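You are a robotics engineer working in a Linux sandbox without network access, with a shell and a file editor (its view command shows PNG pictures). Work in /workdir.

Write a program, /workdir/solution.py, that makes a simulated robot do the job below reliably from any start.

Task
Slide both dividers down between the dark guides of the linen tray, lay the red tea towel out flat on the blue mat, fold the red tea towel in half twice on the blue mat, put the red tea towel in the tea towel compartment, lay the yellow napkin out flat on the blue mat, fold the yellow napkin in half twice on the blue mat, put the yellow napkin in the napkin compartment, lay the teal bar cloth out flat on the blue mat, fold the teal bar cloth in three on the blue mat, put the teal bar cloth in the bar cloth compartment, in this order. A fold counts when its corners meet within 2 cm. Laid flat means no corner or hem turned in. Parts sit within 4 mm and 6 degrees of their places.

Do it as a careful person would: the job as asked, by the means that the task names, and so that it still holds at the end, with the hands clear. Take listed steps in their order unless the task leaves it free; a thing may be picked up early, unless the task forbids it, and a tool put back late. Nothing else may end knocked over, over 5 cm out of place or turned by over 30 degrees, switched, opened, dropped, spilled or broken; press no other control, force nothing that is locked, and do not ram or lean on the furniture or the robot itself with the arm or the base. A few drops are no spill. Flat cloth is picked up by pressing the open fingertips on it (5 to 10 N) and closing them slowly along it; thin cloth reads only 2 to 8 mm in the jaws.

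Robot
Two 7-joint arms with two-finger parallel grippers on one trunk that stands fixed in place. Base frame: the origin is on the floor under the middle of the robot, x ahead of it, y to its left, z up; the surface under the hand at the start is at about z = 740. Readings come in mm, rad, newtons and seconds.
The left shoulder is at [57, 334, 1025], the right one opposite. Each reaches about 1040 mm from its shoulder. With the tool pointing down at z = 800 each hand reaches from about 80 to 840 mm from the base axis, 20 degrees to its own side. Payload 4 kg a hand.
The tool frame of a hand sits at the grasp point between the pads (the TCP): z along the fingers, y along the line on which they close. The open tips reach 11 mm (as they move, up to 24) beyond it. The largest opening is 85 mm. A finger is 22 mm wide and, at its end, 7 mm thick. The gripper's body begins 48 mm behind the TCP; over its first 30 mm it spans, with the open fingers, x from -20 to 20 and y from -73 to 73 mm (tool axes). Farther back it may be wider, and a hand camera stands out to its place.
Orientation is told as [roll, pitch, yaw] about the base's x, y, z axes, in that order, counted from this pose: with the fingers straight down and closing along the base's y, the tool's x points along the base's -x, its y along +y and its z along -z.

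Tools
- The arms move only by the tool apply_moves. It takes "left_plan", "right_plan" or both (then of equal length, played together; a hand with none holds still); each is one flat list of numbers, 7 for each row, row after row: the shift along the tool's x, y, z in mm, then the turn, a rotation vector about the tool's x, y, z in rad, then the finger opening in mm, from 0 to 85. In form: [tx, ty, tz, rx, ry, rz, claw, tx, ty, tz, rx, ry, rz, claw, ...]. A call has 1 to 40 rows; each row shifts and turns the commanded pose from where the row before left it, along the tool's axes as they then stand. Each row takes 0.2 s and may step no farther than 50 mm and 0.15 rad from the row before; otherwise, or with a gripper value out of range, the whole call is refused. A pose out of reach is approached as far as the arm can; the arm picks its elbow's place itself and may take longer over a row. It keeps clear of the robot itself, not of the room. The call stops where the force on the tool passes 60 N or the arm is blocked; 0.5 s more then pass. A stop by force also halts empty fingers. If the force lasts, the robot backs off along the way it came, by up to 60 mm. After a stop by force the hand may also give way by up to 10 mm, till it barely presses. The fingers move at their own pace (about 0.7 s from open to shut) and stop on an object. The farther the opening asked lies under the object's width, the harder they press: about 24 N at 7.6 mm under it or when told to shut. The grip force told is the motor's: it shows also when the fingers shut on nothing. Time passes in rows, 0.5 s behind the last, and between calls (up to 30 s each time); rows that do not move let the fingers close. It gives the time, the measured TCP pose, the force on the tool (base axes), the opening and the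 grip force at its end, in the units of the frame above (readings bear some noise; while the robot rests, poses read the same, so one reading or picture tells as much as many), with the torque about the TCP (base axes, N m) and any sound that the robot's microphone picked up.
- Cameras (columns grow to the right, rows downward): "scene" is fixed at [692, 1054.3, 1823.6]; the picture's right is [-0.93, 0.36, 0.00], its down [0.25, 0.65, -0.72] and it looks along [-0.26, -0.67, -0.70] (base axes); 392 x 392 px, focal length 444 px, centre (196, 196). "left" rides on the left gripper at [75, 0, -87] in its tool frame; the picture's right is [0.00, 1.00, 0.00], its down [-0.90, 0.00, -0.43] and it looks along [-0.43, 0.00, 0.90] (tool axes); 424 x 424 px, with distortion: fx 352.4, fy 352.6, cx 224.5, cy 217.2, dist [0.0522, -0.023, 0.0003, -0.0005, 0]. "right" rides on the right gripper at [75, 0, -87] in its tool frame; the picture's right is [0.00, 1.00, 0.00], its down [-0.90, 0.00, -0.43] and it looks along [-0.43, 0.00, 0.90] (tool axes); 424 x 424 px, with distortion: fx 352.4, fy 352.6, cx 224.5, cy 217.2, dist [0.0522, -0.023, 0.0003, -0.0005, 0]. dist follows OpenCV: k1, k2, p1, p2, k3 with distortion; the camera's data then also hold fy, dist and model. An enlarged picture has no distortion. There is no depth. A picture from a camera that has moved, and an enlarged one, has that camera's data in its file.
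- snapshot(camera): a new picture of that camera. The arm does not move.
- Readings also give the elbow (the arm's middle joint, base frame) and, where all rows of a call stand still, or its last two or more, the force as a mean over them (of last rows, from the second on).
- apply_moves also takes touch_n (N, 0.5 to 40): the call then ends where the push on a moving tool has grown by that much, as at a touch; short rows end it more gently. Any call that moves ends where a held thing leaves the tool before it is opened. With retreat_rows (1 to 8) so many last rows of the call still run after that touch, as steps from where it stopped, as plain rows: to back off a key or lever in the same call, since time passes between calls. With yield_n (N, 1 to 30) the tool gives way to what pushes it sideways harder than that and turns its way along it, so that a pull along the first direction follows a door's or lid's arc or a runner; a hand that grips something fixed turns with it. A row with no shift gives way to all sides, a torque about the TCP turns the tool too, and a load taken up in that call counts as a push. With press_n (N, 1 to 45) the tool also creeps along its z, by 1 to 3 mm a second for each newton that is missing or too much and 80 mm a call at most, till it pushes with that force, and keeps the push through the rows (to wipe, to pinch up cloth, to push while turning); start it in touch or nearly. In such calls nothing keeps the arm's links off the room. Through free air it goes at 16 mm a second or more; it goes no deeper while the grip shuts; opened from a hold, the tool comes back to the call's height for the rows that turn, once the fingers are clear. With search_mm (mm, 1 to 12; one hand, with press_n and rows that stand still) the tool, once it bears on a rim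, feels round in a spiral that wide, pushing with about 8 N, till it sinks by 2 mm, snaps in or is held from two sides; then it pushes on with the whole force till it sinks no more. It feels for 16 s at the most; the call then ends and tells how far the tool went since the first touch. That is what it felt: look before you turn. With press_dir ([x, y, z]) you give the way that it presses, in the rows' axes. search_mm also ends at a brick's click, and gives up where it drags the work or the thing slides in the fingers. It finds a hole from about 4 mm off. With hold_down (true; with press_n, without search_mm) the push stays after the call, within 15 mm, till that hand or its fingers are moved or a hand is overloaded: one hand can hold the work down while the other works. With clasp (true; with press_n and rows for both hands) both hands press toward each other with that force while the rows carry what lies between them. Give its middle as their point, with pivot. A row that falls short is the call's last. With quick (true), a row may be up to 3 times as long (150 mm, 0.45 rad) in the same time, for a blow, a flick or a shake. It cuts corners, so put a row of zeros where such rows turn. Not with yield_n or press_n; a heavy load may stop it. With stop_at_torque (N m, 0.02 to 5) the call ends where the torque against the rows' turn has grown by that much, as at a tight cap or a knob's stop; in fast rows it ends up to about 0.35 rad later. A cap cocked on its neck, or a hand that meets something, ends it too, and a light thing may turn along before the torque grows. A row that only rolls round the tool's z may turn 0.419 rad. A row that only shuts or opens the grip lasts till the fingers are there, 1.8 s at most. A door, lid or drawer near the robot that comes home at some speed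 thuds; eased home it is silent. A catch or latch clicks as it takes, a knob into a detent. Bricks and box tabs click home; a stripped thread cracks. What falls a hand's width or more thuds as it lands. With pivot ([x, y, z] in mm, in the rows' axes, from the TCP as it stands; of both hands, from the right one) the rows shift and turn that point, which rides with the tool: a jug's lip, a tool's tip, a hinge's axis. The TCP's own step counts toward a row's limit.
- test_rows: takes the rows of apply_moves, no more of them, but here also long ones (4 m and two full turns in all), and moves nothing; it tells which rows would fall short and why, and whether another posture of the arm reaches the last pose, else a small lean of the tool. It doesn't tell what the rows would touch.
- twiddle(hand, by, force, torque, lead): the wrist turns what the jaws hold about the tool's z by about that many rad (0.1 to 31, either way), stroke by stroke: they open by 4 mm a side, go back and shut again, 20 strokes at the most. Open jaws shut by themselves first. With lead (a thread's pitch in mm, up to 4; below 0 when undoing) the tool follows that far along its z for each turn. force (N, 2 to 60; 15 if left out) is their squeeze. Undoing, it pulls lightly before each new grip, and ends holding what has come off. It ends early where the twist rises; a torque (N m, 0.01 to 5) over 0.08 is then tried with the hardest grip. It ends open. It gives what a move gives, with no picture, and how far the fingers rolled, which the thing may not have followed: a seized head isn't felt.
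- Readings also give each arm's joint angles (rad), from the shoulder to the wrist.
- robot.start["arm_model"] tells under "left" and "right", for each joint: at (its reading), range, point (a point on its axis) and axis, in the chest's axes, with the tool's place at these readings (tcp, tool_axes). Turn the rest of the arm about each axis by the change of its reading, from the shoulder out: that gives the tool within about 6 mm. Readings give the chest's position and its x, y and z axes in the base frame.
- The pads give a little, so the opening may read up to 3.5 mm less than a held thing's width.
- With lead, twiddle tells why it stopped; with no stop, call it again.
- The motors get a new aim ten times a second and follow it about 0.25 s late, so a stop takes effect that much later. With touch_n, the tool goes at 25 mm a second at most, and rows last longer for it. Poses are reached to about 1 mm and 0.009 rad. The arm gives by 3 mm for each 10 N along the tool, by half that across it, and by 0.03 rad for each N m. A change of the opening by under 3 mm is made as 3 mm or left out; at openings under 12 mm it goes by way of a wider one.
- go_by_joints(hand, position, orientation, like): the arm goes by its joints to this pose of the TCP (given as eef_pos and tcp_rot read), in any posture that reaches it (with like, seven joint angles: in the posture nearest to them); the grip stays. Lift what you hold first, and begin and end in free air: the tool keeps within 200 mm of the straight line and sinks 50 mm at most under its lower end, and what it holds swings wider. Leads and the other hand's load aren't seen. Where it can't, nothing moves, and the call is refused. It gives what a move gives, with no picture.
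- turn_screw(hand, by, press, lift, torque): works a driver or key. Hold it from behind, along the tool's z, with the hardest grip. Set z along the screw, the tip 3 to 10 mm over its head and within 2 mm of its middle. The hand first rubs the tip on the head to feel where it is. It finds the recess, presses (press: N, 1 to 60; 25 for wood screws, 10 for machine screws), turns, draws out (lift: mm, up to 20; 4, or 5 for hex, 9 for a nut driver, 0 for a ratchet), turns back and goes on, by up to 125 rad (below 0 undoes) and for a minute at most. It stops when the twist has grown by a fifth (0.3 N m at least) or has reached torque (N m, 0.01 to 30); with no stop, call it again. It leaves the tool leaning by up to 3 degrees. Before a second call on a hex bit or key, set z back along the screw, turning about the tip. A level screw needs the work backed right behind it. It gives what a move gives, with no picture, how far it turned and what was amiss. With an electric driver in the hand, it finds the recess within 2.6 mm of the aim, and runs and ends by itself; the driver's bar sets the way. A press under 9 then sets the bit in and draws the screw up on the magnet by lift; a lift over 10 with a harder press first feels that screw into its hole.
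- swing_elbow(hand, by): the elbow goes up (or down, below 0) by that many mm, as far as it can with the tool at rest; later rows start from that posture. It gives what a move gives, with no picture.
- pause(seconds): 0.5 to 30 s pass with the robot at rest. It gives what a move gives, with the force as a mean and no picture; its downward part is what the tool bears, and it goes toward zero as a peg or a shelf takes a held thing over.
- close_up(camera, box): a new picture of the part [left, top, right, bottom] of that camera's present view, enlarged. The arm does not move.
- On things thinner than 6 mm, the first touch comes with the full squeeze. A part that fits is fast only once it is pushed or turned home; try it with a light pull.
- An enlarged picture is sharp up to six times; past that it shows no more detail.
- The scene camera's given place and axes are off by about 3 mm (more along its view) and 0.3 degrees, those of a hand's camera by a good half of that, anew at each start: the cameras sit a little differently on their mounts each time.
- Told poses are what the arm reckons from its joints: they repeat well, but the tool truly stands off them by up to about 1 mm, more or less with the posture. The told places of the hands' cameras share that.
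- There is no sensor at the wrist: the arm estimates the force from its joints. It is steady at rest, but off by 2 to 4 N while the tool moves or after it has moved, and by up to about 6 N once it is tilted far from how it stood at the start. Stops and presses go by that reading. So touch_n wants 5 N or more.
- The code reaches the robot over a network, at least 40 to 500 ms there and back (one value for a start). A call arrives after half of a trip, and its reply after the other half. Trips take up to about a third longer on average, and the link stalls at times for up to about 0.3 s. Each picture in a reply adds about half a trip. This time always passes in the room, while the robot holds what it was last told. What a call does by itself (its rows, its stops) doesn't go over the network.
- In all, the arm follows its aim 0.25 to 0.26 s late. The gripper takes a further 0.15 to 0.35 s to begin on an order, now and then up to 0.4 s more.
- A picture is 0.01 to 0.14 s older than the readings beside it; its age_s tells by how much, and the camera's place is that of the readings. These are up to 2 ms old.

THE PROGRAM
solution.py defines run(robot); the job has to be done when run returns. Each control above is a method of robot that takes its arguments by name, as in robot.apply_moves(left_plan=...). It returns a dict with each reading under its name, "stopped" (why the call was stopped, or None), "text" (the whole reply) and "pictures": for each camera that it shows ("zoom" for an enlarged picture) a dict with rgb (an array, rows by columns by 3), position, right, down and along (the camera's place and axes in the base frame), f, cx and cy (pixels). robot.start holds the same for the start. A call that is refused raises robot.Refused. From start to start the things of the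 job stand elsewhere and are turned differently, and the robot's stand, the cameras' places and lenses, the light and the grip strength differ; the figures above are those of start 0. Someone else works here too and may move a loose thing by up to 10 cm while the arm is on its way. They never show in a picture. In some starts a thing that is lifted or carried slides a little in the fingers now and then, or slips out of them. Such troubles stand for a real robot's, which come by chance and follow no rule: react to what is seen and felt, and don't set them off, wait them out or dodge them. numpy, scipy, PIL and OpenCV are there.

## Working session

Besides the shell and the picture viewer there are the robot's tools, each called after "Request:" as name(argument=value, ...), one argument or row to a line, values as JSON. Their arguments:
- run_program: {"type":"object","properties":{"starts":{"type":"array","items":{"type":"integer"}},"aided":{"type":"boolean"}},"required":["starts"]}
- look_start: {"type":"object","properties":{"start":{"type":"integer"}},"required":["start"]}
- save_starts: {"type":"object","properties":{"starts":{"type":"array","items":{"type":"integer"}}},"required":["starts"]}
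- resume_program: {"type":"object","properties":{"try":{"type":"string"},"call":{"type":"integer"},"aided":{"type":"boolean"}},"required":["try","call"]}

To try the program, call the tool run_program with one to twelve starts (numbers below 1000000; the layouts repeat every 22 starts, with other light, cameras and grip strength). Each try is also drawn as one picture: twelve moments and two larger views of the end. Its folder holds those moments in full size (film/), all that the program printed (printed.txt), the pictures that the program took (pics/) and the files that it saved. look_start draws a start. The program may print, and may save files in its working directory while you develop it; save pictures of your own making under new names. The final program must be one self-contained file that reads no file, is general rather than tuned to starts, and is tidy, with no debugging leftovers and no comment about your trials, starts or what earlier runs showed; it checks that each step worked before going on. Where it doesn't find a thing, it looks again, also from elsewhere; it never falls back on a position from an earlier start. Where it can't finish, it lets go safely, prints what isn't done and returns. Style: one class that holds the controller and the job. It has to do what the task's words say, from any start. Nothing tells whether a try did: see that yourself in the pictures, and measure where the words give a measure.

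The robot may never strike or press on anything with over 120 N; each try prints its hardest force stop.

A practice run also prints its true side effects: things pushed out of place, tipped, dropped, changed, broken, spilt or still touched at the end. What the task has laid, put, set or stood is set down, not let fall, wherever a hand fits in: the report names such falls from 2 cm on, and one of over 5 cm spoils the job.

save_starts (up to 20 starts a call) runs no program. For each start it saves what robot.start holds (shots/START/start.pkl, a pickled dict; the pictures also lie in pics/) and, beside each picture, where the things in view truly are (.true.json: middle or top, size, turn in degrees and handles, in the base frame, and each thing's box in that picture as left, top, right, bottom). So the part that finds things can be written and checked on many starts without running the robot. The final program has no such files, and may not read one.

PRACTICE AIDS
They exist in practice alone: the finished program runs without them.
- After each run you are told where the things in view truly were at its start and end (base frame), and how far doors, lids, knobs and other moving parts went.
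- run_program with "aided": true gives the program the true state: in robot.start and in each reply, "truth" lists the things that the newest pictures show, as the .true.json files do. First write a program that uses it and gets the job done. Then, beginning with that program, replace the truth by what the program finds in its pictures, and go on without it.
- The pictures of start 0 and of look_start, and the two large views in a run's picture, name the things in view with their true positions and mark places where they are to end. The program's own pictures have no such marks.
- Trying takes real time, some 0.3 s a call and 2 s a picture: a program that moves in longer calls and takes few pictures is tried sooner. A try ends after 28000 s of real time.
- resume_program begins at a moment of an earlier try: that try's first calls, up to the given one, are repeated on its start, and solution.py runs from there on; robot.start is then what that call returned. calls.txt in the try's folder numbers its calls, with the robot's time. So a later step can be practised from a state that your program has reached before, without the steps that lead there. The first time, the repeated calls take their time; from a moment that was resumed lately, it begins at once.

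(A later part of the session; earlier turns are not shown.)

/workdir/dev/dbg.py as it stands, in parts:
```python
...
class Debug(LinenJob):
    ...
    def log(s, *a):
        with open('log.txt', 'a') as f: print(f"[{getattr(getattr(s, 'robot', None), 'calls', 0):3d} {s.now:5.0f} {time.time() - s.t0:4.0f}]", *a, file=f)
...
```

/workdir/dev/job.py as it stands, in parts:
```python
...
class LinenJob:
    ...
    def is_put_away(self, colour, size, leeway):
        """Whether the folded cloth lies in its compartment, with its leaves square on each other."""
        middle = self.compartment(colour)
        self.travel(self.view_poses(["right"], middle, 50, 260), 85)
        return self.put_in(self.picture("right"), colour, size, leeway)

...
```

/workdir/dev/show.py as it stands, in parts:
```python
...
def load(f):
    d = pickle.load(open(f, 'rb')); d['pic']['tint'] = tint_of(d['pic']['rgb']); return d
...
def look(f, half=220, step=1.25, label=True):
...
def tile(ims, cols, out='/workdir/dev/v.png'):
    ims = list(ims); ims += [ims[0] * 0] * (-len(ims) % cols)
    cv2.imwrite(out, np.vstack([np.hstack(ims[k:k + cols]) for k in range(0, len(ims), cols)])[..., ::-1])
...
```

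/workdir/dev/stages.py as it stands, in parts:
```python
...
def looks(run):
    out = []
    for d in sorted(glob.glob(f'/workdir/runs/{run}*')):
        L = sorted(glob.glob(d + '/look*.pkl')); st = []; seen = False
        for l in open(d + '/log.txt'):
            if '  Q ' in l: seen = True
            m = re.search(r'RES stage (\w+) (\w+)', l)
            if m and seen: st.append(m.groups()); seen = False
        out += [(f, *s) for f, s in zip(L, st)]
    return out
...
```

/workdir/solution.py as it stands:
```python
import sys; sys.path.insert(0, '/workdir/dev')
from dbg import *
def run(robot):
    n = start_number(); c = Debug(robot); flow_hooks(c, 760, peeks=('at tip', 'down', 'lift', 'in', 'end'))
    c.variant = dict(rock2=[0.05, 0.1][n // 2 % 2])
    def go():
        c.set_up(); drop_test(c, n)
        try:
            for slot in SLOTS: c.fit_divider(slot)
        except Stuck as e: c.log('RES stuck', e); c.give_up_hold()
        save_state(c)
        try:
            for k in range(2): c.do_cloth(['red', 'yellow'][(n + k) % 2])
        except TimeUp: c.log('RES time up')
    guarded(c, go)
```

```bash
cd /workdir; cat dev/peeks.py; for x in "122 417 429" "124 409 421" "125 453 472" "129 270 289"; do set -- $x; echo == $1; awk -v a=$2 -v b=$3 '{n=substr($0,2,3)+0} n>=a && n<=b' runs/074_start$1/log.txt | grep -v "^\[.*> \(look\|pinch\)\|flaws" | sed -e 's/ j\[[^]]*\]//g' | cut -c1-230 | tail -n +2; done
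```

```text
"""peeks.py RUNGLOB regex cols size : tile the peeks whose PK log lines match."""
import sys, re; sys.path.insert(0, '/workdir/dev')
from show import *
ims = []; size = int(sys.argv[4])
for d in sorted(sum([glob.glob(f'/workdir/runs/{g}') for g in sys.argv[1].split(',')], [])):
    for l in open(d + '/log.txt'):
        m = re.search(r'PK (\d+) (.*)', l)
        if m and re.search(sys.argv[2], m.group(2)):
            n = int(m.group(1))
            for k in ([n - 1, n] if ' down ' in l else [n]):
                im = cv2.resize(cv2.imread(f'{d}/peek{k:02d}.png')[..., ::-1], (size, size)); cv2.putText(im, f'{d[-2:]}/{k}', (5, size - 8), 0, .6, (0, 255, 0), 2); ims.append(im)
            if len(sys.argv) > 5: print(d[-2:], m.group(0)[:int(sys.argv[5])])
tile(ims, int(sys.argv[3]))
== 122
[417  1004 2134]   Q [[275, 222], [274, -192], [549, -183], [541, 222]] sides [266. 414. 275. 405.] misfit 5.6 blunt [2.6 5.6 0.8 0.3]
[417  1004 2134] RES stage red 0 (1.0, 749.0, [[273, 225, 743], [549, 223, 745], [552, -185, 744], [277, -193, 743]]) pairs [276. 276. 275. 275.] spread 497.0
[417  1004 2134] > lift_in_half [[ 275.29  221.95]
[418  1008 2136]     . apply 7  l[408 210 830] w42.0 F[-0.2  1.3  2.8] r[ 411 -175  830] w42.5 F[ 0.4 -0.6 -0.6]
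[419  1009 2137]     . apply 1  l[408 208 796] w42.0 F[1.3 2.3 3. ] r[ 412 -173  796] w42.5 F[-1.3 -0.6  0.1]
[420  1011 2139]     . apply 6 {'touch_n': 7} l[408 209 771] w42.0 F[2.1 0.9 1.6] r[ 411 -175  771] w42.5 F[ 0.3 -0.7  1.4]
[421  1021 2162]     . apply 13 {'press_n': 10} l[410 209 768] w2.9 F[ 0.8  0.7 10.2] r[ 412 -175  768] w5.5 F[ 1.3 -1.5  8.7]
[422  1023 2166]     . apply 1  l[409 209 797] w2.9 F[ 0.8 -0.3  0.6] r[ 411 -175  797] w2.4 F[-0.7  0.4 -0.6]
[422  1023 2166] RES pinched [2.90, 2.40]
[422  1023 2166] < pinch True
[423  1025 2172]     . apply 6  l[299 227 911] w2.9 F[0.7 0.2 0. ] r[ 299 -155  911] w2.4 F[-0.6  0.9  0.1]
[424  1028 2182]     . apply 12  l[508 226 774] w2.4 F[-1.8  1.3  2.4] r[ 508 -157  775] w2.4 F[-2.   0.   1.1]
[425  1030 2186]     . apply 1  l[508 225 774] w23.5 F[-1.6  0.8  2.2] r[ 508 -157  775] w24.5 F[-2.   0.2  0.9]
[426  1031 2189]     . apply 2  l[508 226 835] w23.5 F[ 0.5  1.3 -1.4] r[ 508 -156  836] w24.5 F[-2.1 -2.1  1.5]
[427  1033 2190]     . apply 7  l[ 442  140 1096] w85.2 F[-0.2 -0.2  0.5] r[ 441 -119 1096] w85.2 F[-0.3  1.   1. ]
[429  1033 2192]   T (0.5, 767.0, [[373, 245, 744], [430, 241, 743], [430, -171, 743], [374, -172, 743]])
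[429  1033 2192]   Q [[368, -173], [501, -167], [506, 238], [372, 241]] sides [415. 133. 405. 134.] misfit 15.3 blunt [9.  0.1 0.2 3.4]
[429  1033 2192] RES stage red none (0.5, 767.0, [[373, 245, 744], [430, 241, 743], [430, -171, 743], [374, -172, 743]]) pairs [57. 57. 56. 56.] spread 420.0
[429  1033 2192] RES time up
== 124
[409   831 1878]   Q [[275, 120], [277, -158], [554, -138], [543, 127]] sides [268. 277. 278. 265.] misfit 6.4 blunt [1.2 5.  3.5 1.4]
[409   831 1878] RES stage yellow 0 (0.97, 751.0, [[550, 123, 743], [550, -142, 743], [282, -156, 743], [276, 119, 743]]) pairs [265. 265. 268. 274.] spread 387.0
[409   831 1878] > lift_in_half [[ 275.32  119.64]
[410   833 1880]     . apply 7  l[410 109 829] w42.2 F[-0.7 -0.3  1.3] r[ 415 -136  830] w42.2 F[-1.  -1.  -2.3]
[411   834 1881]     . apply 1  l[409 110 797] w42.2 F[ 0.2 -1.3 -1.1] r[ 416 -135  796] w42.2 F[ 0.  -1.8 -0.3]
[412   836 1882]     . apply 6 {'touch_n': 7} l[409 110 771] w42.2 F[ 1.1 -0.8  0. ] r[ 416 -135  771] w42.2 F[-1.9  0.2 -0.1]
[413   845 1909]     . apply 13 {'press_n': 10} l[411 109 767] w1.5 F[-0.9 -2.1 10.3] r[ 417 -134  768] w2.3 F[-0.1 -1.3  9.4]
[414   846 1912]     . apply 1  l[410 111 796] w1.5 F[ 1.6  0.1 -0.6] r[ 415 -135  796] w1.9 F[-0.4 -1.1  1.2]
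[414   846 1912] RES pinched [1.50, 1.90]
[414   846 1912] < pinch True
[415   848 1918]     . apply 6  l[298  81 913] w1.5 F[ 1.  -1.8  0. ] r[ 299 -161  912] w1.9 F[-0.4 -2.6 -1.8]
[416   850 1930]     . apply 12  l[509  83 773] w1.5 F[-0.3 -2.3  0. ] r[ 509 -163  774] w1.9 F[-1.  -2.2 -0.8]
[417   852 1934]     . apply 1  l[509  83 774] w23.6 F[-0.3 -1.9  0. ] r[ 509 -163  773] w23.9 F[-1.2 -2.5 -0.8]
[418   853 1936]     . apply 2  l[510  83 834] w23.6 F[ 0.1 -0.9 -1.1] r[ 509 -163  834] w23.9 F[-0.4 -1.1 -1.7]
[419   854 1938]     . apply 7  l[ 441   40 1098] w85.1 F[ 2.   0.  -1.5] r[ 441 -221 1097] w85.1 F[-0.5 -0.4  0. ]
[421   854 1939]   T (0.52, 755.0, [[360, 87, 743], [385, -181, 743], [383, -177, 743], [387, 98, 743]])
[421   854 1939]   Q [[363, 99], [381, -181], [517, -175], [505, 99]] sides [142. 280. 137. 275.] misfit 8.2 blunt [9.4 3.5 1.5 1.6]
[421   854 1939] RES stage yellow none (0.52, 755.0, [[360, 87, 743], [385, -181, 743], [383, -177, 743], [387, 98, 743]]) pairs [29.  4.  4. 29.] spread 279.0
[421   854 1939] RES time up
== 125
[453   799 1876]   Q [[280, -135], [551, -141], [556, 130], [280, 136]] sides [271. 271. 271. 276.] misfit 4.9 blunt [1.8 2.8 1.1 2.8]
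[453   799 1876] RES stage yellow 0 (0.98, 748.0, [[559, 131, 743], [282, 138, 743], [281, -135, 743], [558, -138, 743]]) pairs [269. 273. 273. 269.] spread 390.0
[453   799 1876] > lift_in_half [[ 280.27 -134.97]
[454   802 1878]     . apply 7  l[417 122 829] w42.4 F[ 1.2  0.3 -0.3] r[ 416 -124  830] w42.4 F[1.4 0.7 0. ]
[455   803 1878]     . apply 1  l[418 120 797] w42.4 F[0.1 0.1 1.4] r[ 417 -125  796] w42.4 F[-0.6 -0.1 -0.4]
[456   805 1880]     . apply 6 {'touch_n': 7} l[418 120 771] w42.4 F[1.  0.6 0.8] r[ 415 -125  771] w42.4 F[-0.7 -1.6  1.9]
[457   813 1906]     . apply 13 {'press_n': 10} l[419 120 767] w6.8 F[ 0.3 -0.5  9.6] r[ 417 -124  768] w6.8 F[-1.4 -0.1 10.1]
[458   815 1909]     . apply 1  l[418 120 797] w0.0 F[ 1.  -0.6 -0.3] r[ 416 -126  798] w1.6 F[-0.4  0.7 -0.1] stopped in row 1 (left hand): the held thing left the tool; the commanded pose is now the measured one
[458   815 1909] RES pinched [0.00, 1.60]
[459   815 1911]     . apply 1  l[419 120 771] w0.0 F[ 0.8 -0.4  1.7] r[ 417 -123  772] w1.6 F[-0.4 -0.6  3.9]
[460   817 1913]     . apply 1  l[419 120 772] w18.1 F[ 1.3 -1.8  2. ]
[461   817 1914]     . apply 1  l[419 119 802] w18.1 F[ 1.5 -0.4  1. ]
[462   819 1917]     . apply 1  l[418 120 795] w50.0 F[ 1.2 -0.1  0.6]
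[463   820 1921]     . apply 5 {'touch_n': 7} l[418 120 770] w50.0 F[ 1.  -0.2 -0.2]
[464   829 1940]     . apply 15 {'press_n': 10} l[420 120 767] w4.1 F[ 1.1 -0.5  9.8]
[465   830 1943]     . apply 1  l[418 121 796] w1.9 F[ 0.7 -0.9  0.7] r[ 416 -124  802] w1.6 F[-1.1  0.8  0.1]
[465   830 1943] RES pinched [1.90, 1.60]
[465   830 1943] < pinch True
[466   833 1948]     . apply 7  l[299  82 912] w1.9 F[ 1.2 -0.4  0.4] r[ 299 -162  911] w1.6 F[-0.5  0.6 -0.3]
[467   836 1960]     . apply 12  l[508  83 775] w1.9 F[1.9 0.  2.4] r[ 508 -162  774] w1.6 F[-1.9 -0.3 -0.3]
[468   838 1963]     . apply 1  l[508  83 775] w24.0 F[1.9 0.  2.3] r[ 508 -162  774] w23.5 F[-1.9 -0.5  0. ]
[469   840 1965]     . apply 2  l[509  83 834] w24.0 F[ 1.5 -0.2  1.8] r[ 509 -163  834] w23.5 F[-1.4 -0.4  1. ]
[470   842 1966]     . apply 7  l[ 440   39 1098] w85.3 F[ 0.4 -1.1 -1.2] r[ 438 -221 1096] w84.8 F[-1.3 -0.3  0.7]
[472   842 1968]   T (0.5, 763.0, [[412, 114, 743], [391, 106, 743], [374, -169, 746], [374, -159, 744]])
[472   842 1968]   Q [[370, -169], [501, -176], [528, 93], [388, 117]] sides [287. 131. 270. 142.] misfit 10.3 blunt [ 3.7  0.5  2.9 14. ]
[472   842 1968] RES stage yellow none (0.5, 763.0, [[412, 114, 743], [391, 106, 743], [374, -169, 746], [374, -159, 744]]) pairs [22. 22. 10. 10.] spread 286.0
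[472   842 1968] RES time up
== 129
[270   463  968]   Q [[223, 175], [236, -98], [506, -84], [494, 184]] sides [272. 273. 271. 268.] misfit 5.4 blunt [2.1 3.1 5.3 2.1]
[270   463  968] RES stage yellow 0 (0.98, 751.0, [[497, 187, 745], [222, 175, 743], [237, -98, 743], [511, -78, 743]]) pairs [265. 273. 273. 265.] spread 386.0
[270   463  968] > lift_in_half [[222.89 175.07]
[271   466  971]     . apply 7  l[359 167 830] w42.0 F[-0.8  1.   1. ] r[369 -77 830] w41.7 F[ 0.3 -0.4  1.5]
[272   467  972]     . apply 1  l[359 166 797] w42.0 F[-0.8  1.4  0. ] r[371 -77 797] w41.7 F[ 1.2 -0.1  0.2]
[273   469  974]     . apply 6 {'touch_n': 7} l[360 166 771] w42.0 F[-1.5  1.7  1.3] r[370 -79 771] w41.7 F[1.4 0.2 2. ]
[274   478 1005]     . apply 13 {'press_n': 10} l[360 166 767] w2.0 F[-0.5  2.1  9.8] r[370 -78 767] w7.3 F[ 1.  -1.   9.5]
[275   480 1009]     . apply 1  l[360 166 797] w2.0 F[ 0.6  1.5 -0.2] r[370 -78 797] w0.0 F[ 1.3 -1.   1. ] stopped in row 1 (right hand): the held thing left the tool; the commanded pose is now the measured one
[275   480 1009] RES pinched [2.00, 0.00]
[276   480 1012]     . apply 1  l[360 166 771] w2.0 F[-0.2  0.9  1.7] r[369 -77 771] w0.0 F[ 1.9 -1.5  1.8]
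[277   482 1015]     . apply 1  r[370 -77 771] w17.9 F[ 2.1 -1.6  1.8]
[278   482 1018]     . apply 1  r[369 -78 802] w17.9 F[-0.4 -0.7 -0.1]
[279   484 1022]     . apply 1  r[370 -78 794] w50.1 F[ 0.  -1.2  2. ]
[280   485 1026]     . apply 5 {'touch_n': 7} r[370 -78 771] w50.1 F[-0.3 -0.5  2.2]
[281   490 1045]     . apply 15 {'press_n': 10} r[371 -77 767] w2.0 F[ 1.5 -0.4 11.9]
[282   491 1050]     . apply 1  l[360 166 802] w2.0 F[ 0.2 -0.1  0.3] r[371 -78 797] w2.0 F[ 0.4  0.9 -0.5]
[282   491 1050] RES pinched [2.00, 2.00]
[282   491 1050] < pinch True
[283   492 1060]     . apply 6  l[298 181 911] w2.0 F[0.2 0.8 0.3] r[299 -61 912] w2.0 F[0.4 0.3 1.4]
[284   495 1078]     . apply 12  l[508 182 774] w2.0 F[1.2 0.9 0.2] r[509 -61 775] w2.0 F[0.6 0.2 1.6]
[285   497 1083]     . apply 1  l[508 183 774] w24.1 F[1.2 1.7 0. ] r[509 -62 775] w24.1 F[-0.2 -0.5  1.4]
[286   498 1086]     . apply 2  l[508 182 834] w24.1 F[-0.8  0.5 -2.6] r[509 -62 835] w24.1 F[2.  0.2 0.6]
[287   500 1089]     . apply 8  l[ 391  142 1097] w85.1 F[ 1.3  1.1 -0.4] r[ 391 -121 1097] w85.1 F[ 1.5 -0.8  1.1]
[289   500 1091]   T (0.49, 765.0, [[386, 174, 743], [377, 184, 743], [396, -87, 743], [438, -61, 743]])
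[289   500 1091]   Q [[376, 185], [393, -88], [531, -75], [513, 192]] sides [137. 273. 138. 267.] misfit 5.1 blunt [2.9 3.9 2.4 0.8]
[289   500 1091] RES stage yellow 1 (0.49, 765.0, [[386, 174, 743], [377, 184, 743], [396, -87, 743], [438, -61, 743]]) pairs [13. 13. 49. 49.] spread 272.0
[289   500 1091] > fold_end_over yellow [[376.42 184.72]
[289   500 1091] > scoop left [[513.18 191.89]
```

```bash
cd /workdir; cat > dev/times.py <<'EOF'
import sys, re, glob, collections
tot = collections.defaultdict(list)
for f in sorted(glob.glob(f'/workdir/runs/{sys.argv[1]}/log.txt')):
    L = [(int(m[1]), int(m[2]), int(m[3]), m[4]) for m in (re.match(r'\[ *(\d+) +(\d+) +(\d+)\] (.*)', l) for l in open(f)) if m]
    top = 'find_cloth hang_up choose_corner take_tip hand_over trace_hem lay_out look_at_mat lift_in_half fold_end_over carry slide is_put_away give_up_hold fit_divider fold_in_three carry_strip'.split()
    ev = [(c, t, r, s.split()[1]) for c, t, r, s in L if s.startswith('> ') and s.split()[1] in top] + [(*L[-1][:3], '')]
    for a, b in zip(ev, ev[1:]): tot[a[3]].append((b[0] - a[0], b[1] - a[1], b[2] - a[2]))
import numpy as np
for k, v in tot.items(): v = np.array(v); print(f'{k:15} n {len(v):3} calls {v[:, 0].mean():5.1f} sim {v[:, 1].mean():5.1f} (sum {v[:, 1].sum():5}) real {v[:, 2].mean():5.0f} (sum {v[:, 2].sum()})')
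EOF
python3 dev/times.py '074_*'; awk '{n=substr($0,2,3)+0} n>=330 && n<=445' runs/074_start120/log.txt | grep -v "\] tip " | sed -e 's/ j\[[^]]*\]//g' -e 's/ F\[[^]]*\]//g' | cut -c1-150 | sed -n 4,135p
```

```text
fit_divider     n  23 calls  60.9 sim  96.4 (sum  2218) real    90 (sum 2077)
find_cloth      n  18 calls   3.4 sim   2.8 (sum    51) real     4 (sum 76)
hang_up         n  21 calls   7.0 sim  23.3 (sum   490) real    61 (sum 1275)
choose_corner   n  48 calls  23.9 sim  29.3 (sum  1407) real    93 (sum 4462)
take_tip        n  48 calls   6.3 sim  13.1 (sum   630) real    38 (sum 1828)
hand_over       n  42 calls   4.3 sim  11.7 (sum   493) real    39 (sum 1619)
trace_hem       n  37 calls  14.2 sim  60.9 (sum  2253) real   150 (sum 5557)
lay_out         n  19 calls  10.9 sim  24.5 (sum   465) real    62 (sum 1169)
look_at_mat     n  50 calls   3.2 sim   3.3 (sum   165) real     5 (sum 228)
lift_in_half    n  15 calls   9.9 sim  25.6 (sum   384) real    61 (sum 921)
fold_end_over   n  12 calls  24.0 sim  41.3 (sum   496) real   109 (sum 1306)
give_up_hold    n   6 calls  45.0 sim  86.7 (sum   520) real    96 (sum 575)
carry           n   7 calls  22.4 sim  42.3 (sum   296) real   130 (sum 909)
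is_put_away     n   6 calls   2.7 sim   6.8 (sum    41) real     6 (sum 37)
slide           n   1 calls   6.0 sim  14.0 (sum    14) real    22 (sum 22)
[330   723 1384] RES stage red none (0.96, 756.0, [[343, 73, 743], [618, 76, 749], [621, -336, 756], [359, -340, 743]]) pairs [275. 275. 262. 262.] sp
[330   723 1384] > open_in_air <shape area 107886 whole True mid [ 485. -131.]> red
[330   723 1384] > hang_up <shape area 107886 whole True mid [ 485. -131.]> red
[331   726 1387]     . apply 7  l[ 491  -10 1097] w85.3 r[ 400 -540 1066] w84.8
[331   726 1387] > pinch {left: [423.03 -31.56 742.     0.     0.     0.  ]} 44
[332   734 1394]     . apply 36  l[423 -32 844] w44.1 r[ 400 -539 1065] w84.8
[333   736 1395]     . apply 1  l[423 -32 810] w44.1
[334   738 1397]     . apply 8 {'touch_n': 7} l[423 -32 770] w43.7
[335   747 1420]     . apply 14 {'press_n': 10} l[425 -33 767] w4.0
[336   749 1424]     . apply 1  l[423 -32 795] w2.1
[336   749 1424] RES pinched [2.10]
[336   749 1424] < pinch True
[337   756 1443]     . apply 32  l[ 488 -115 1186] w2.1
[337   756 1443] < hang_up left
[337   756 1443] > choose_corner right red
[338   760 1450]     . apply 10  r[ 598 -224  926] w84.8
[340   762 1455]     . apply 2  l[ 484 -113 1150] w2.1
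[341   764 1459]     . apply 6  l[ 484 -113 1151] w2.1
[342   765 1463]     . apply 1  r[ 600 -221  925] w84.8
[344   767 1467]     . apply 1  r[ 599 -223  925] w84.8
[346   769 1473]     . apply 6  r[ 530 -265  925] w84.8
[348   772 1483]     . apply 6  r[ 448 -265  925] w84.8
[350   774 1499]     . apply 6  l[ 484 -113 1151] w2.1
[351   776 1509]     . apply 6  l[ 484 -113 1150] w2.1
[352   777 1513]     . apply 1  r[ 448 -263  925] w84.8
[354   780 1525]     . apply 6  r[ 531 -265  924] w84.8
[356   782 1535]     . apply 6  r[ 600 -223  926] w84.8
[358   787 1553]     . apply 16  l[ 485 -113 1151] w2.1
[359   789 1558]     . apply 6  l[ 484 -113 1150] w2.1
[360   790 1560]     . apply 1  r[ 599 -222  925] w84.8
[362   792 1565]     . apply 6  r[ 530 -264  924] w84.8
[364   794 1571]     . apply 6  r[ 448 -265  925] w84.8
[366   801 1585]     . apply 24  l[ 484 -113 1150] w2.1
[367   803 1589]     . apply 6  l[ 484 -113 1150] w2.1
[368   804 1590]     . apply 1  r[ 449 -264  925] w84.8
[370   806 1595]     . apply 6  r[ 529 -264  926] w84.8
[372   809 1600]     . apply 6  r[ 600 -222  926] w84.8
[373   809 1601] < choose_corner {yaw: 2.46, spot: [   2.28  -46.4  -283.5 ], roll: -0.28, slant: 0.08, cost: 1.05, risk: 0.10, sure: True}
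[373   809 1601] > take_tip right red {yaw: 2.46, spot: [   2.28  -46.4  -283.5 ], roll: -0.28, slant: 0.08, cost: 1.05, risk: 0.10, sure: True}
[373   809 1601] RES choice {yaw: 2.46, spot: [   2.28  -46.4  -283.5 ], roll: -0.28, slant: 0.08, cost: 1.05, risk: 0.10, sure: True}
[374   813 1609]     . apply 14  r[ 538 -374  933] w38.4
[375   815 1614]     . apply 6  l[ 486 -115 1199] w2.1
[376   817 1618]     . apply 6  l[ 486 -115 1199] w2.1
[377   819 1624]     . apply 8  r[ 495 -178  894] w38.4
[378   819 1625] PK 10 take_tip at tip r w38.4 c3 [15, 7, -28] (0.12, 1189.0, [[528, -185, 1092], [498, -127, 974], [450, -61, 822], [486, -184, 881]]
[379   821 1628]     . apply 1  r[ 495 -178  894] w1.7
[379   821 1628] < take_tip True
[379   821 1628] > hand_over right red
[380   827 1646]     . apply 24  l[ 312  -79 1180] w2.1 r[ 491 -143 1260] w1.7
[381   828 1650]     . apply 1  l[ 312  -79 1180] w50.0
[382   830 1653]     . apply 3  l[ 312   41 1211] w50.0
[382   830 1653] < hand_over True
[382   830 1653] > trace_hem left red [273.00, 412.00] 26 0.63
[383   837 1670]     . apply 26  l[ 490   94 1160] w39.9 r[ 491 -134 1276] w1.7
[384   838 1673]     . apply 5  r[ 491 -134 1276] w1.7
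[385   841 1677]     . apply 4  l[ 491   -4 1232] w39.9
[386   843 1680]     . apply 5  l[ 490 -100 1231] w39.9
[387   856 1705]     . apply 17  l[ 491  -66 1035] w2.1
[387   856 1705] slid 2.1 29
[388   861 1713]     . apply 13  l[491 -52 898] w0.0
[388   861 1713] slid 0.0 44
[389   864 1721]     . apply 11  l[ 491   -5 1232] w39.9
[390   866 1724]     . apply 5  l[ 491 -100 1231] w39.9
[391   879 1754]     . apply 17  l[ 491  -67 1036] w2.1
[391   879 1754] slid 2.1 29
[392   883 1764]     . apply 11  l[ 491  -53 1038] w2.1
[392   883 1764] slid 2.1 42
[393   891 1781]     . apply 11  l[ 491  -40 1042] w2.1
[393   891 1781] slid 2.1 56
[394   895 1788]     . apply 11  l[ 491  -26 1048] w2.1
[394   895 1788] slid 2.1 70
[395   898 1796]     . apply 11  l[ 491  -12 1055] w2.1
[395   898 1796] slid 2.1 85
[396   902 1804]     . apply 11  l[ 490    0 1062] w0.0
[396   902 1804] slid 0.0 98
[397   905 1810]     . apply 7  l[ 490   -6 1230] w39.9
[398   908 1815]     . apply 5  l[ 491 -100 1232] w39.9
[399   921 1843]     . apply 17  l[ 490  -19 1052] w2.1
[399   921 1843] slid 2.1 78
[399   921 1843] < trace_hem 273.00
[399   921 1843] > hand_over left red
[400   926 1858]     . apply 21  l[ 490  -95 1261] w2.1 r[ 343 -168 1189] w1.7
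[401   928 1862]     . apply 1  r[ 343 -168 1189] w50.4
[402   929 1865]     . apply 3  r[ 343 -289 1219] w50.4
[402   929 1865] < hand_over True
[402   929 1865] > trace_hem right red [412.00] 26 0.55
[403   937 1886]     . apply 32  l[ 490 -105 1278] w2.1 r[ 491 -333 1162] w40.3
[404   939 1890]     . apply 5  l[ 490 -105 1278] w2.1
[405   941 1893]     . apply 4  r[ 489 -233 1233] w40.3
[406   942 1897]     . apply 5  r[ 489 -140 1232] w40.3
[407   954 1921]     . apply 25  r[ 490 -213  903] w2.1
[407   954 1921] slid 2.1 -70
[408   962 1939]     . apply 11  r[ 490 -227  906] w2.1
[408   962 1939] slid 2.1 -84
[409   966 1948]     . apply 11  r[ 489 -241  911] w2.1
[409   966 1948] slid 2.1 -98
[410   969 1956]     . apply 11  r[ 490 -254  916] w0.0
[410   969 1956] slid 0.0 -112
[411   973 1964]     . apply 10  r[ 490 -234 1232] w39.9
[412   975 1968]     . apply 5  r[ 489 -139 1232] w39.9
[413   982 1986]     . apply 25  r[ 490 -235  910] w0.0
[413   982 1986] slid 0.0 -92
[414   985 1991]     . apply 10  r[ 490 -231 1232] w39.9
[415   986 1995]     . apply 5  r[ 489 -139 1233] w39.9
[416   992 2007]     . apply 25  r[ 491 -223  906] w8.8 stopped in row 22 (right hand): the held thing left the tool; the commanded pose is now the me
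[416   992 2007] slid 8.8 -80
[416   992 2007] > trace_hem right red [412.00] 46 0.25
[417   996 2013]     . apply 10  l[ 490 -105 1276] w2.1 r[ 490 -334 1161] w39.9
[418   997 2017]     . apply 5  l[ 490 -105 1275] w2.1
[419   999 2022]     . apply 4  r[ 490 -232 1230] w39.9
[420  1001 2028]     . apply 5  r[ 490 -139 1230] w39.9
[421  1004 2036]     . apply 24  r[ 491 -170 1076] w8.0 stopped in row 11 (right hand): the held thing left the tool; the commanded pose is now the me
[421  1004 2036] slid 8.0 -28
[422  1007 2042]     . apply 8  r[ 491 -233 1230] w39.9
[423  1008 2046]     . apply 5  r[ 489 -139 1230] w39.9
[424  1023 2077]     . apply 23  r[ 490 -162  914] w1.7
[424  1023 2077] slid 1.7 -19
[425  1032 2096]     . apply 11  r[ 490 -176  915] w2.1
[425  1032 2096] slid 2.1 -33
[426  1040 2110]     . apply 11  r[ 490 -190  917] w2.1
[426  1040 2110] slid 2.1 -47
[427  1048 2123]     . apply 11  r[ 490 -204  919] w2.1
[427  1048 2123] slid 2.1 -61
[428  1052 2130]     . apply 11  r[ 490 -218  922] w0.0
[428  1052 2130] slid 0.0 -75
[429  1055 2136]     . apply 11  r[ 490 -233 1231] w39.9
[430  1057 2139]     . apply 5  r[ 490 -138 1230] w39.9
[431  1072 2165]     . apply 24  r[ 490 -200  918] w2.1
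[431  1072 2165] slid 2.1 -58
[431  1072 2165] < trace_hem 412.00
[431  1072 2165] > lay_out right red 0
[432  1076 2175]     . apply 15  l[ 450   68 1048] w2.1 r[ 452 -306 1067] w2.1
```

```bash
cd /workdir/dev; python3 peeks.py '074_*' 'fold_end_over|scoop lift' 9 220 130 | grep -v "carry" | cut -c1-140 | head -5; python3 - <<'EOF'
import sys, re; sys.path.insert(0, '/workdir/dev')
from show import *
ims = []
for d in sorted(glob.glob('/workdir/runs/074_*')):
    L = [l for l in open(d + '/log.txt')]
    for i, l in enumerate(L):
        m = re.search(r'PK (\d+) fold_end_over in', l)
        if m:
            n = int(m.group(1)); nxt = next(x for x in L[i:] if 'RES stage' in x); sp = nxt.split('spread')[1].strip()
            shot = int(re.search(r'look(\d+)', sorted(f for f in glob.glob(d + '/look*.pkl') if True)[0]).group(1))
            for k in (n - 1, n, n + 1):
                im = cv2.resize(cv2.imread(f'{d}/peek{k:02d}.png')[..., ::-1], (220, 220)); cv2.putText(im, f'{d[-3:]}/{k} {sp}', (5, 212), 0, .6, (0, 255, 0), 2); ims.append(im)
tile(ims, 9)
EOF
```

```text
20 PK 4 scoop lift l w56.1 c3 [-99, -44, -24] (0.44, 801.0, [[378, -322, 745], [379, -317, 743], [360, 89, 743], [359, 88, 746]])
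20 PK 5 fold_end_over in l w56.1 c3 [-58, -32, -13] (0.48, 769.0, [[380, -321, 745], [382, -316, 743], [339, 70, 743], [351, 73, 750]
20 PK 6 fold_end_over end l w2.7 c3 [-47, 26, -6] (0.27, 792.0, [[381, -323, 745], [382, -318, 743], [357, -299, 754], [384, -312, 75
20 PK 13 scoop lift l w56.1 c2 [-74, -52, -33] (0.44, 813.0, [[384, -313, 746], [386, -307, 744], [388, 103, 743], [382, 101, 747]])
20 PK 14 fold_end_over in l w56.5 c3 [-35, -32, -31] (0.46, 774.0, [[384, -313, 746], [386, -307, 744], [378, 93, 753], [377, 90, 760
```

View /workdir/dev/v.png

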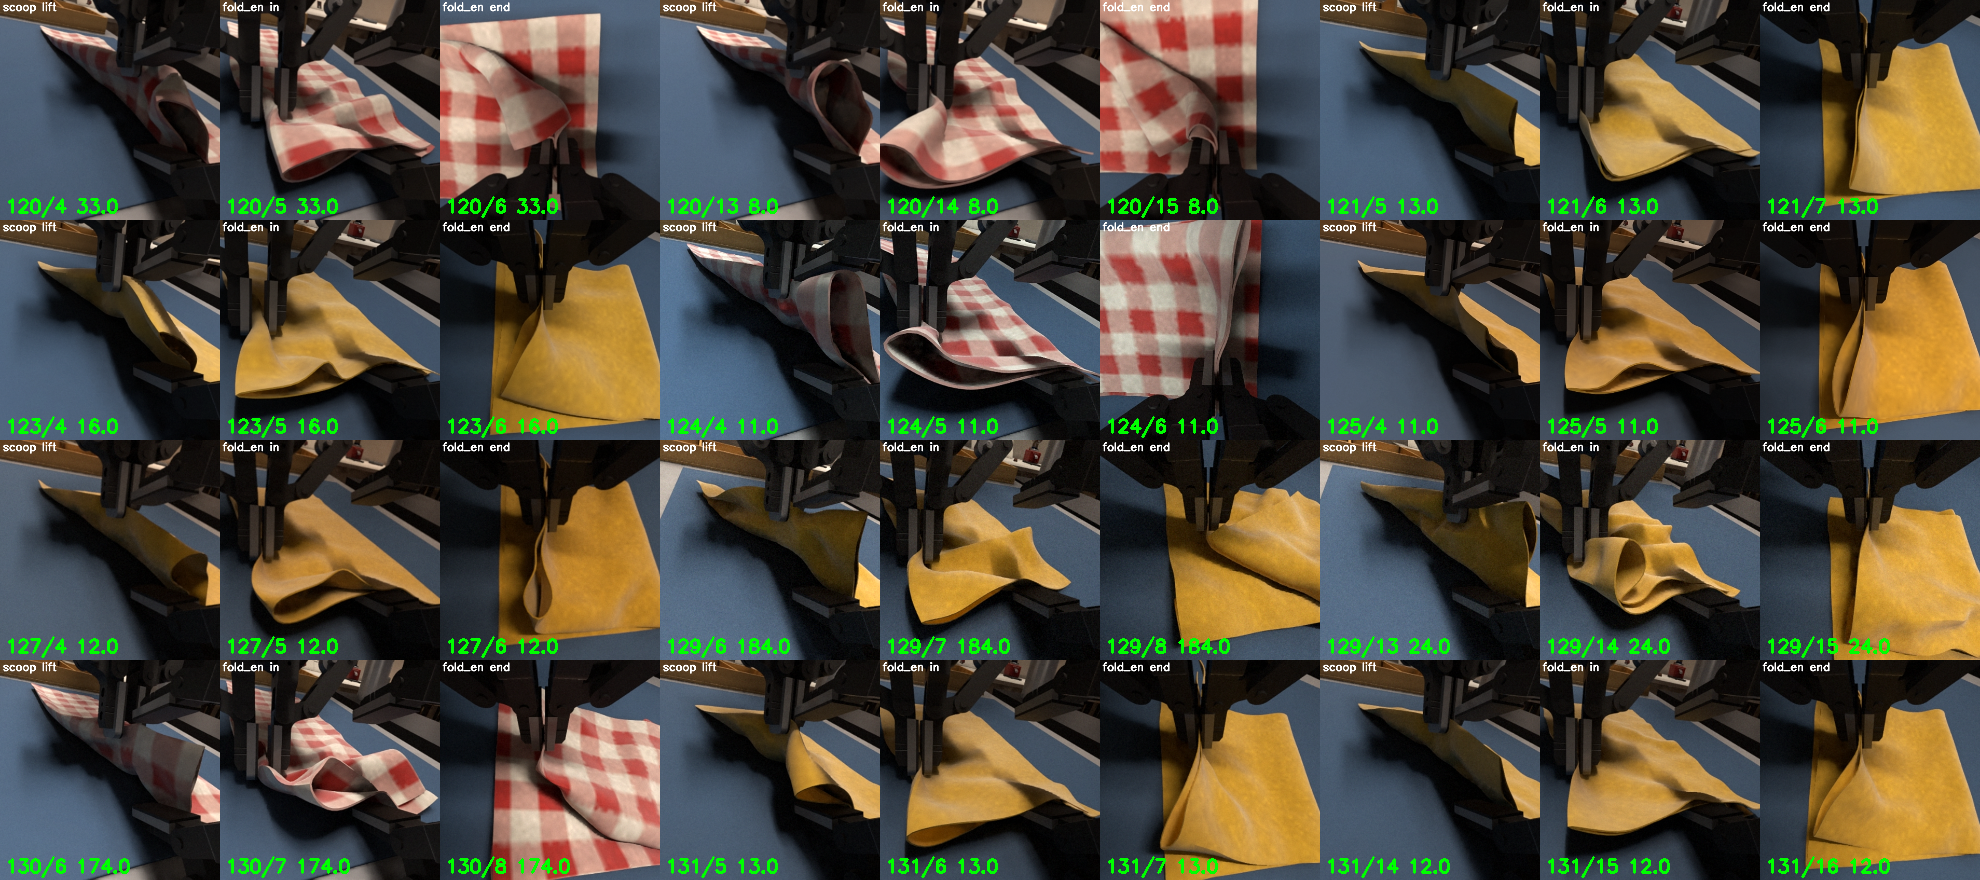

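```bash
cd /workdir/dev; grep -n "variant" ../runs/063_start108/solution.py | head -3; grep -n "variant" job_063*.py | cut -c1-220; python3 - <<'EOF'
import sys, re; sys.path.insert(0, '/workdir/dev')
from show import *
ims = []
for d in sorted(glob.glob('/workdir/runs/061_*') + glob.glob('/workdir/runs/063_*')):
    L = [l for l in open(d + '/log.txt')]
    for i, l in enumerate(L):
        m = re.search(r'PK (\d+) fold_end_over in', l)
        if m:
            n = int(m.group(1)); nxt = next((x for x in L[i:] if 'RES stage' in x), None)
            if nxt is None or 'red' not in nxt: continue
            sp = nxt.split('spread')[1].strip()
            ks = [int(re.search(r'PK (\d+)', x)[1]) for x in L[max(i - 12, 0):i + 30] if re.search(r'PK \d+ (scoop lift|fold_end_over (in|end))', x)]
            ks = ([None] * 3 + ks)[-3:]
            for k in ks:
                im = cv2.resize(cv2.imread(f'{d}/peek{k:02d}.png')[..., ::-1], (220, 220)) if k else np.zeros((220, 220, 3), np.uint8); cv2.putText(im, f'{d[-3:]}/{k} {sp}', (5, 212), 0, .6, (0, 255, 0), 2); ims.append(im)
tile(ims, 9)
EOF
```

```text
5:    c.variant = dict(unpinch=n // 2 % 2)
404:        self.variant = {}
1472:        if not self.scoop("left", ends, inset=36, least=1.0, opening=56, bite=42, rock=self.variant.get('rock2', 0.03)):
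1532:        ends, inset = self.ends_of(quad, -LEFTWARD, spine), self.variant.get('inset', 38)
1533:        if not self.scoop("right", ends, inset, least=2.6, opening=56, bite=self.variant.get('bite', 46), rock=self.variant.get('rock', 0.05)):
```

View /workdir/dev/v.png

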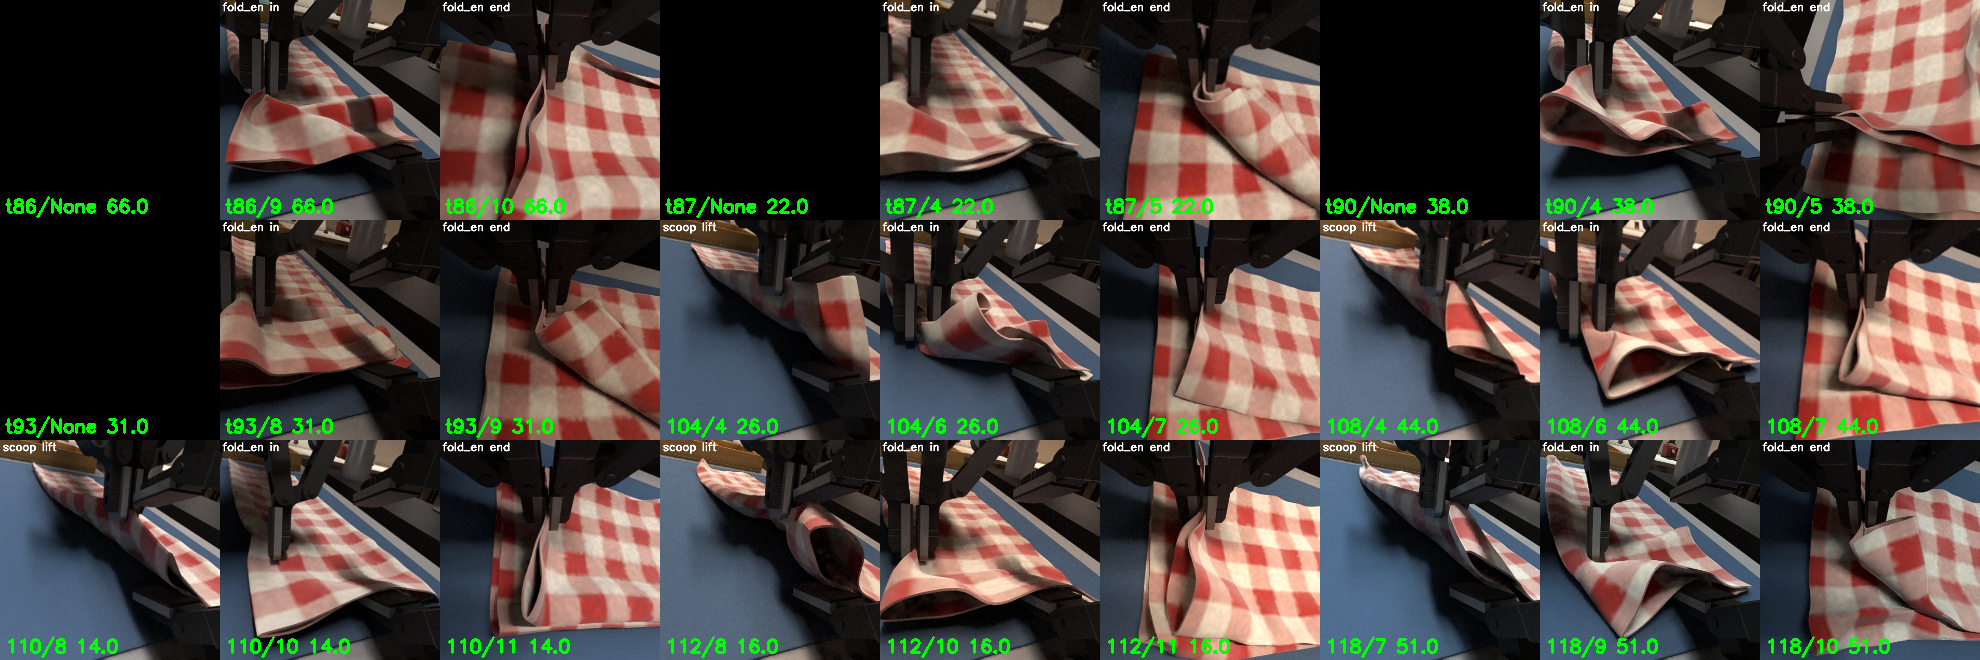

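```bash
cd /workdir/dev; grep -h "variant" ../runs/0[67]*/solution.py | sort | uniq -c | cut -c1-260; python3 - <<'EOF'
import sys, re; sys.path.insert(0, '/workdir/dev')
from show import *
ims = []
for d in sorted(glob.glob('/workdir/runs/074_*')):
    L = [l for l in open(d + '/log.txt')]; puts = sorted(glob.glob(d + '/shot*is_put_away.pkl'))
    for i, l in enumerate(L):
        m = re.search(r'PK (\d+) carry in', l)
        if m:
            n = int(m.group(1)); nxt = next(x for x in L[i:] if 'RES stage' in x or 'RES put' in x); sp = nxt.split('spread')[1].strip()
            row = [cv2.imread(f'{d}/peek{k:02d}.png')[..., ::-1] if k < n + 1 or 'RES put' in nxt else np.zeros((9, 9, 3), np.uint8) for k in (n - 1, n, n + 1)]
            row.append(np.clip(pickle.load(open(puts.pop(0), 'rb'))['pic']['rgb'][20:330, 60:370] * 1.3, 0, 255).astype(np.uint8) if 'RES put' in nxt else row[-1])
            for im in row:
                im = cv2.resize(im, (245, 245)); cv2.putText(im, f'{d[-3:]} {sp}', (5, 238), 0, .6, (0, 255, 0), 2); ims.append(im)
tile(ims, 8)
EOF
```

```text
      1             k = variant()
      9     c.log('RES variant', c.variant)
      3     c.variant = [dict(rock=.04, bite=60), dict(rock=.1, bite=60), dict(rock=.06, bite=66)][k]
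      3     c.variant = [dict(rock=.05), dict(rock=-.03), dict(rock=.05, bite=36)][k]
      3     c.variant = [dict(rock=.08, bite=52), dict(rock=.13, bite=52), dict(rock=.08, bite=42)][k]
     12     c.variant = dict(opening=(42, 62)[n // 2 % 2])
     12     c.variant = dict(rock2=[0.05, 0.1][n // 2 % 2])
     12     c.variant = dict(unpinch=n // 2 % 2)
```

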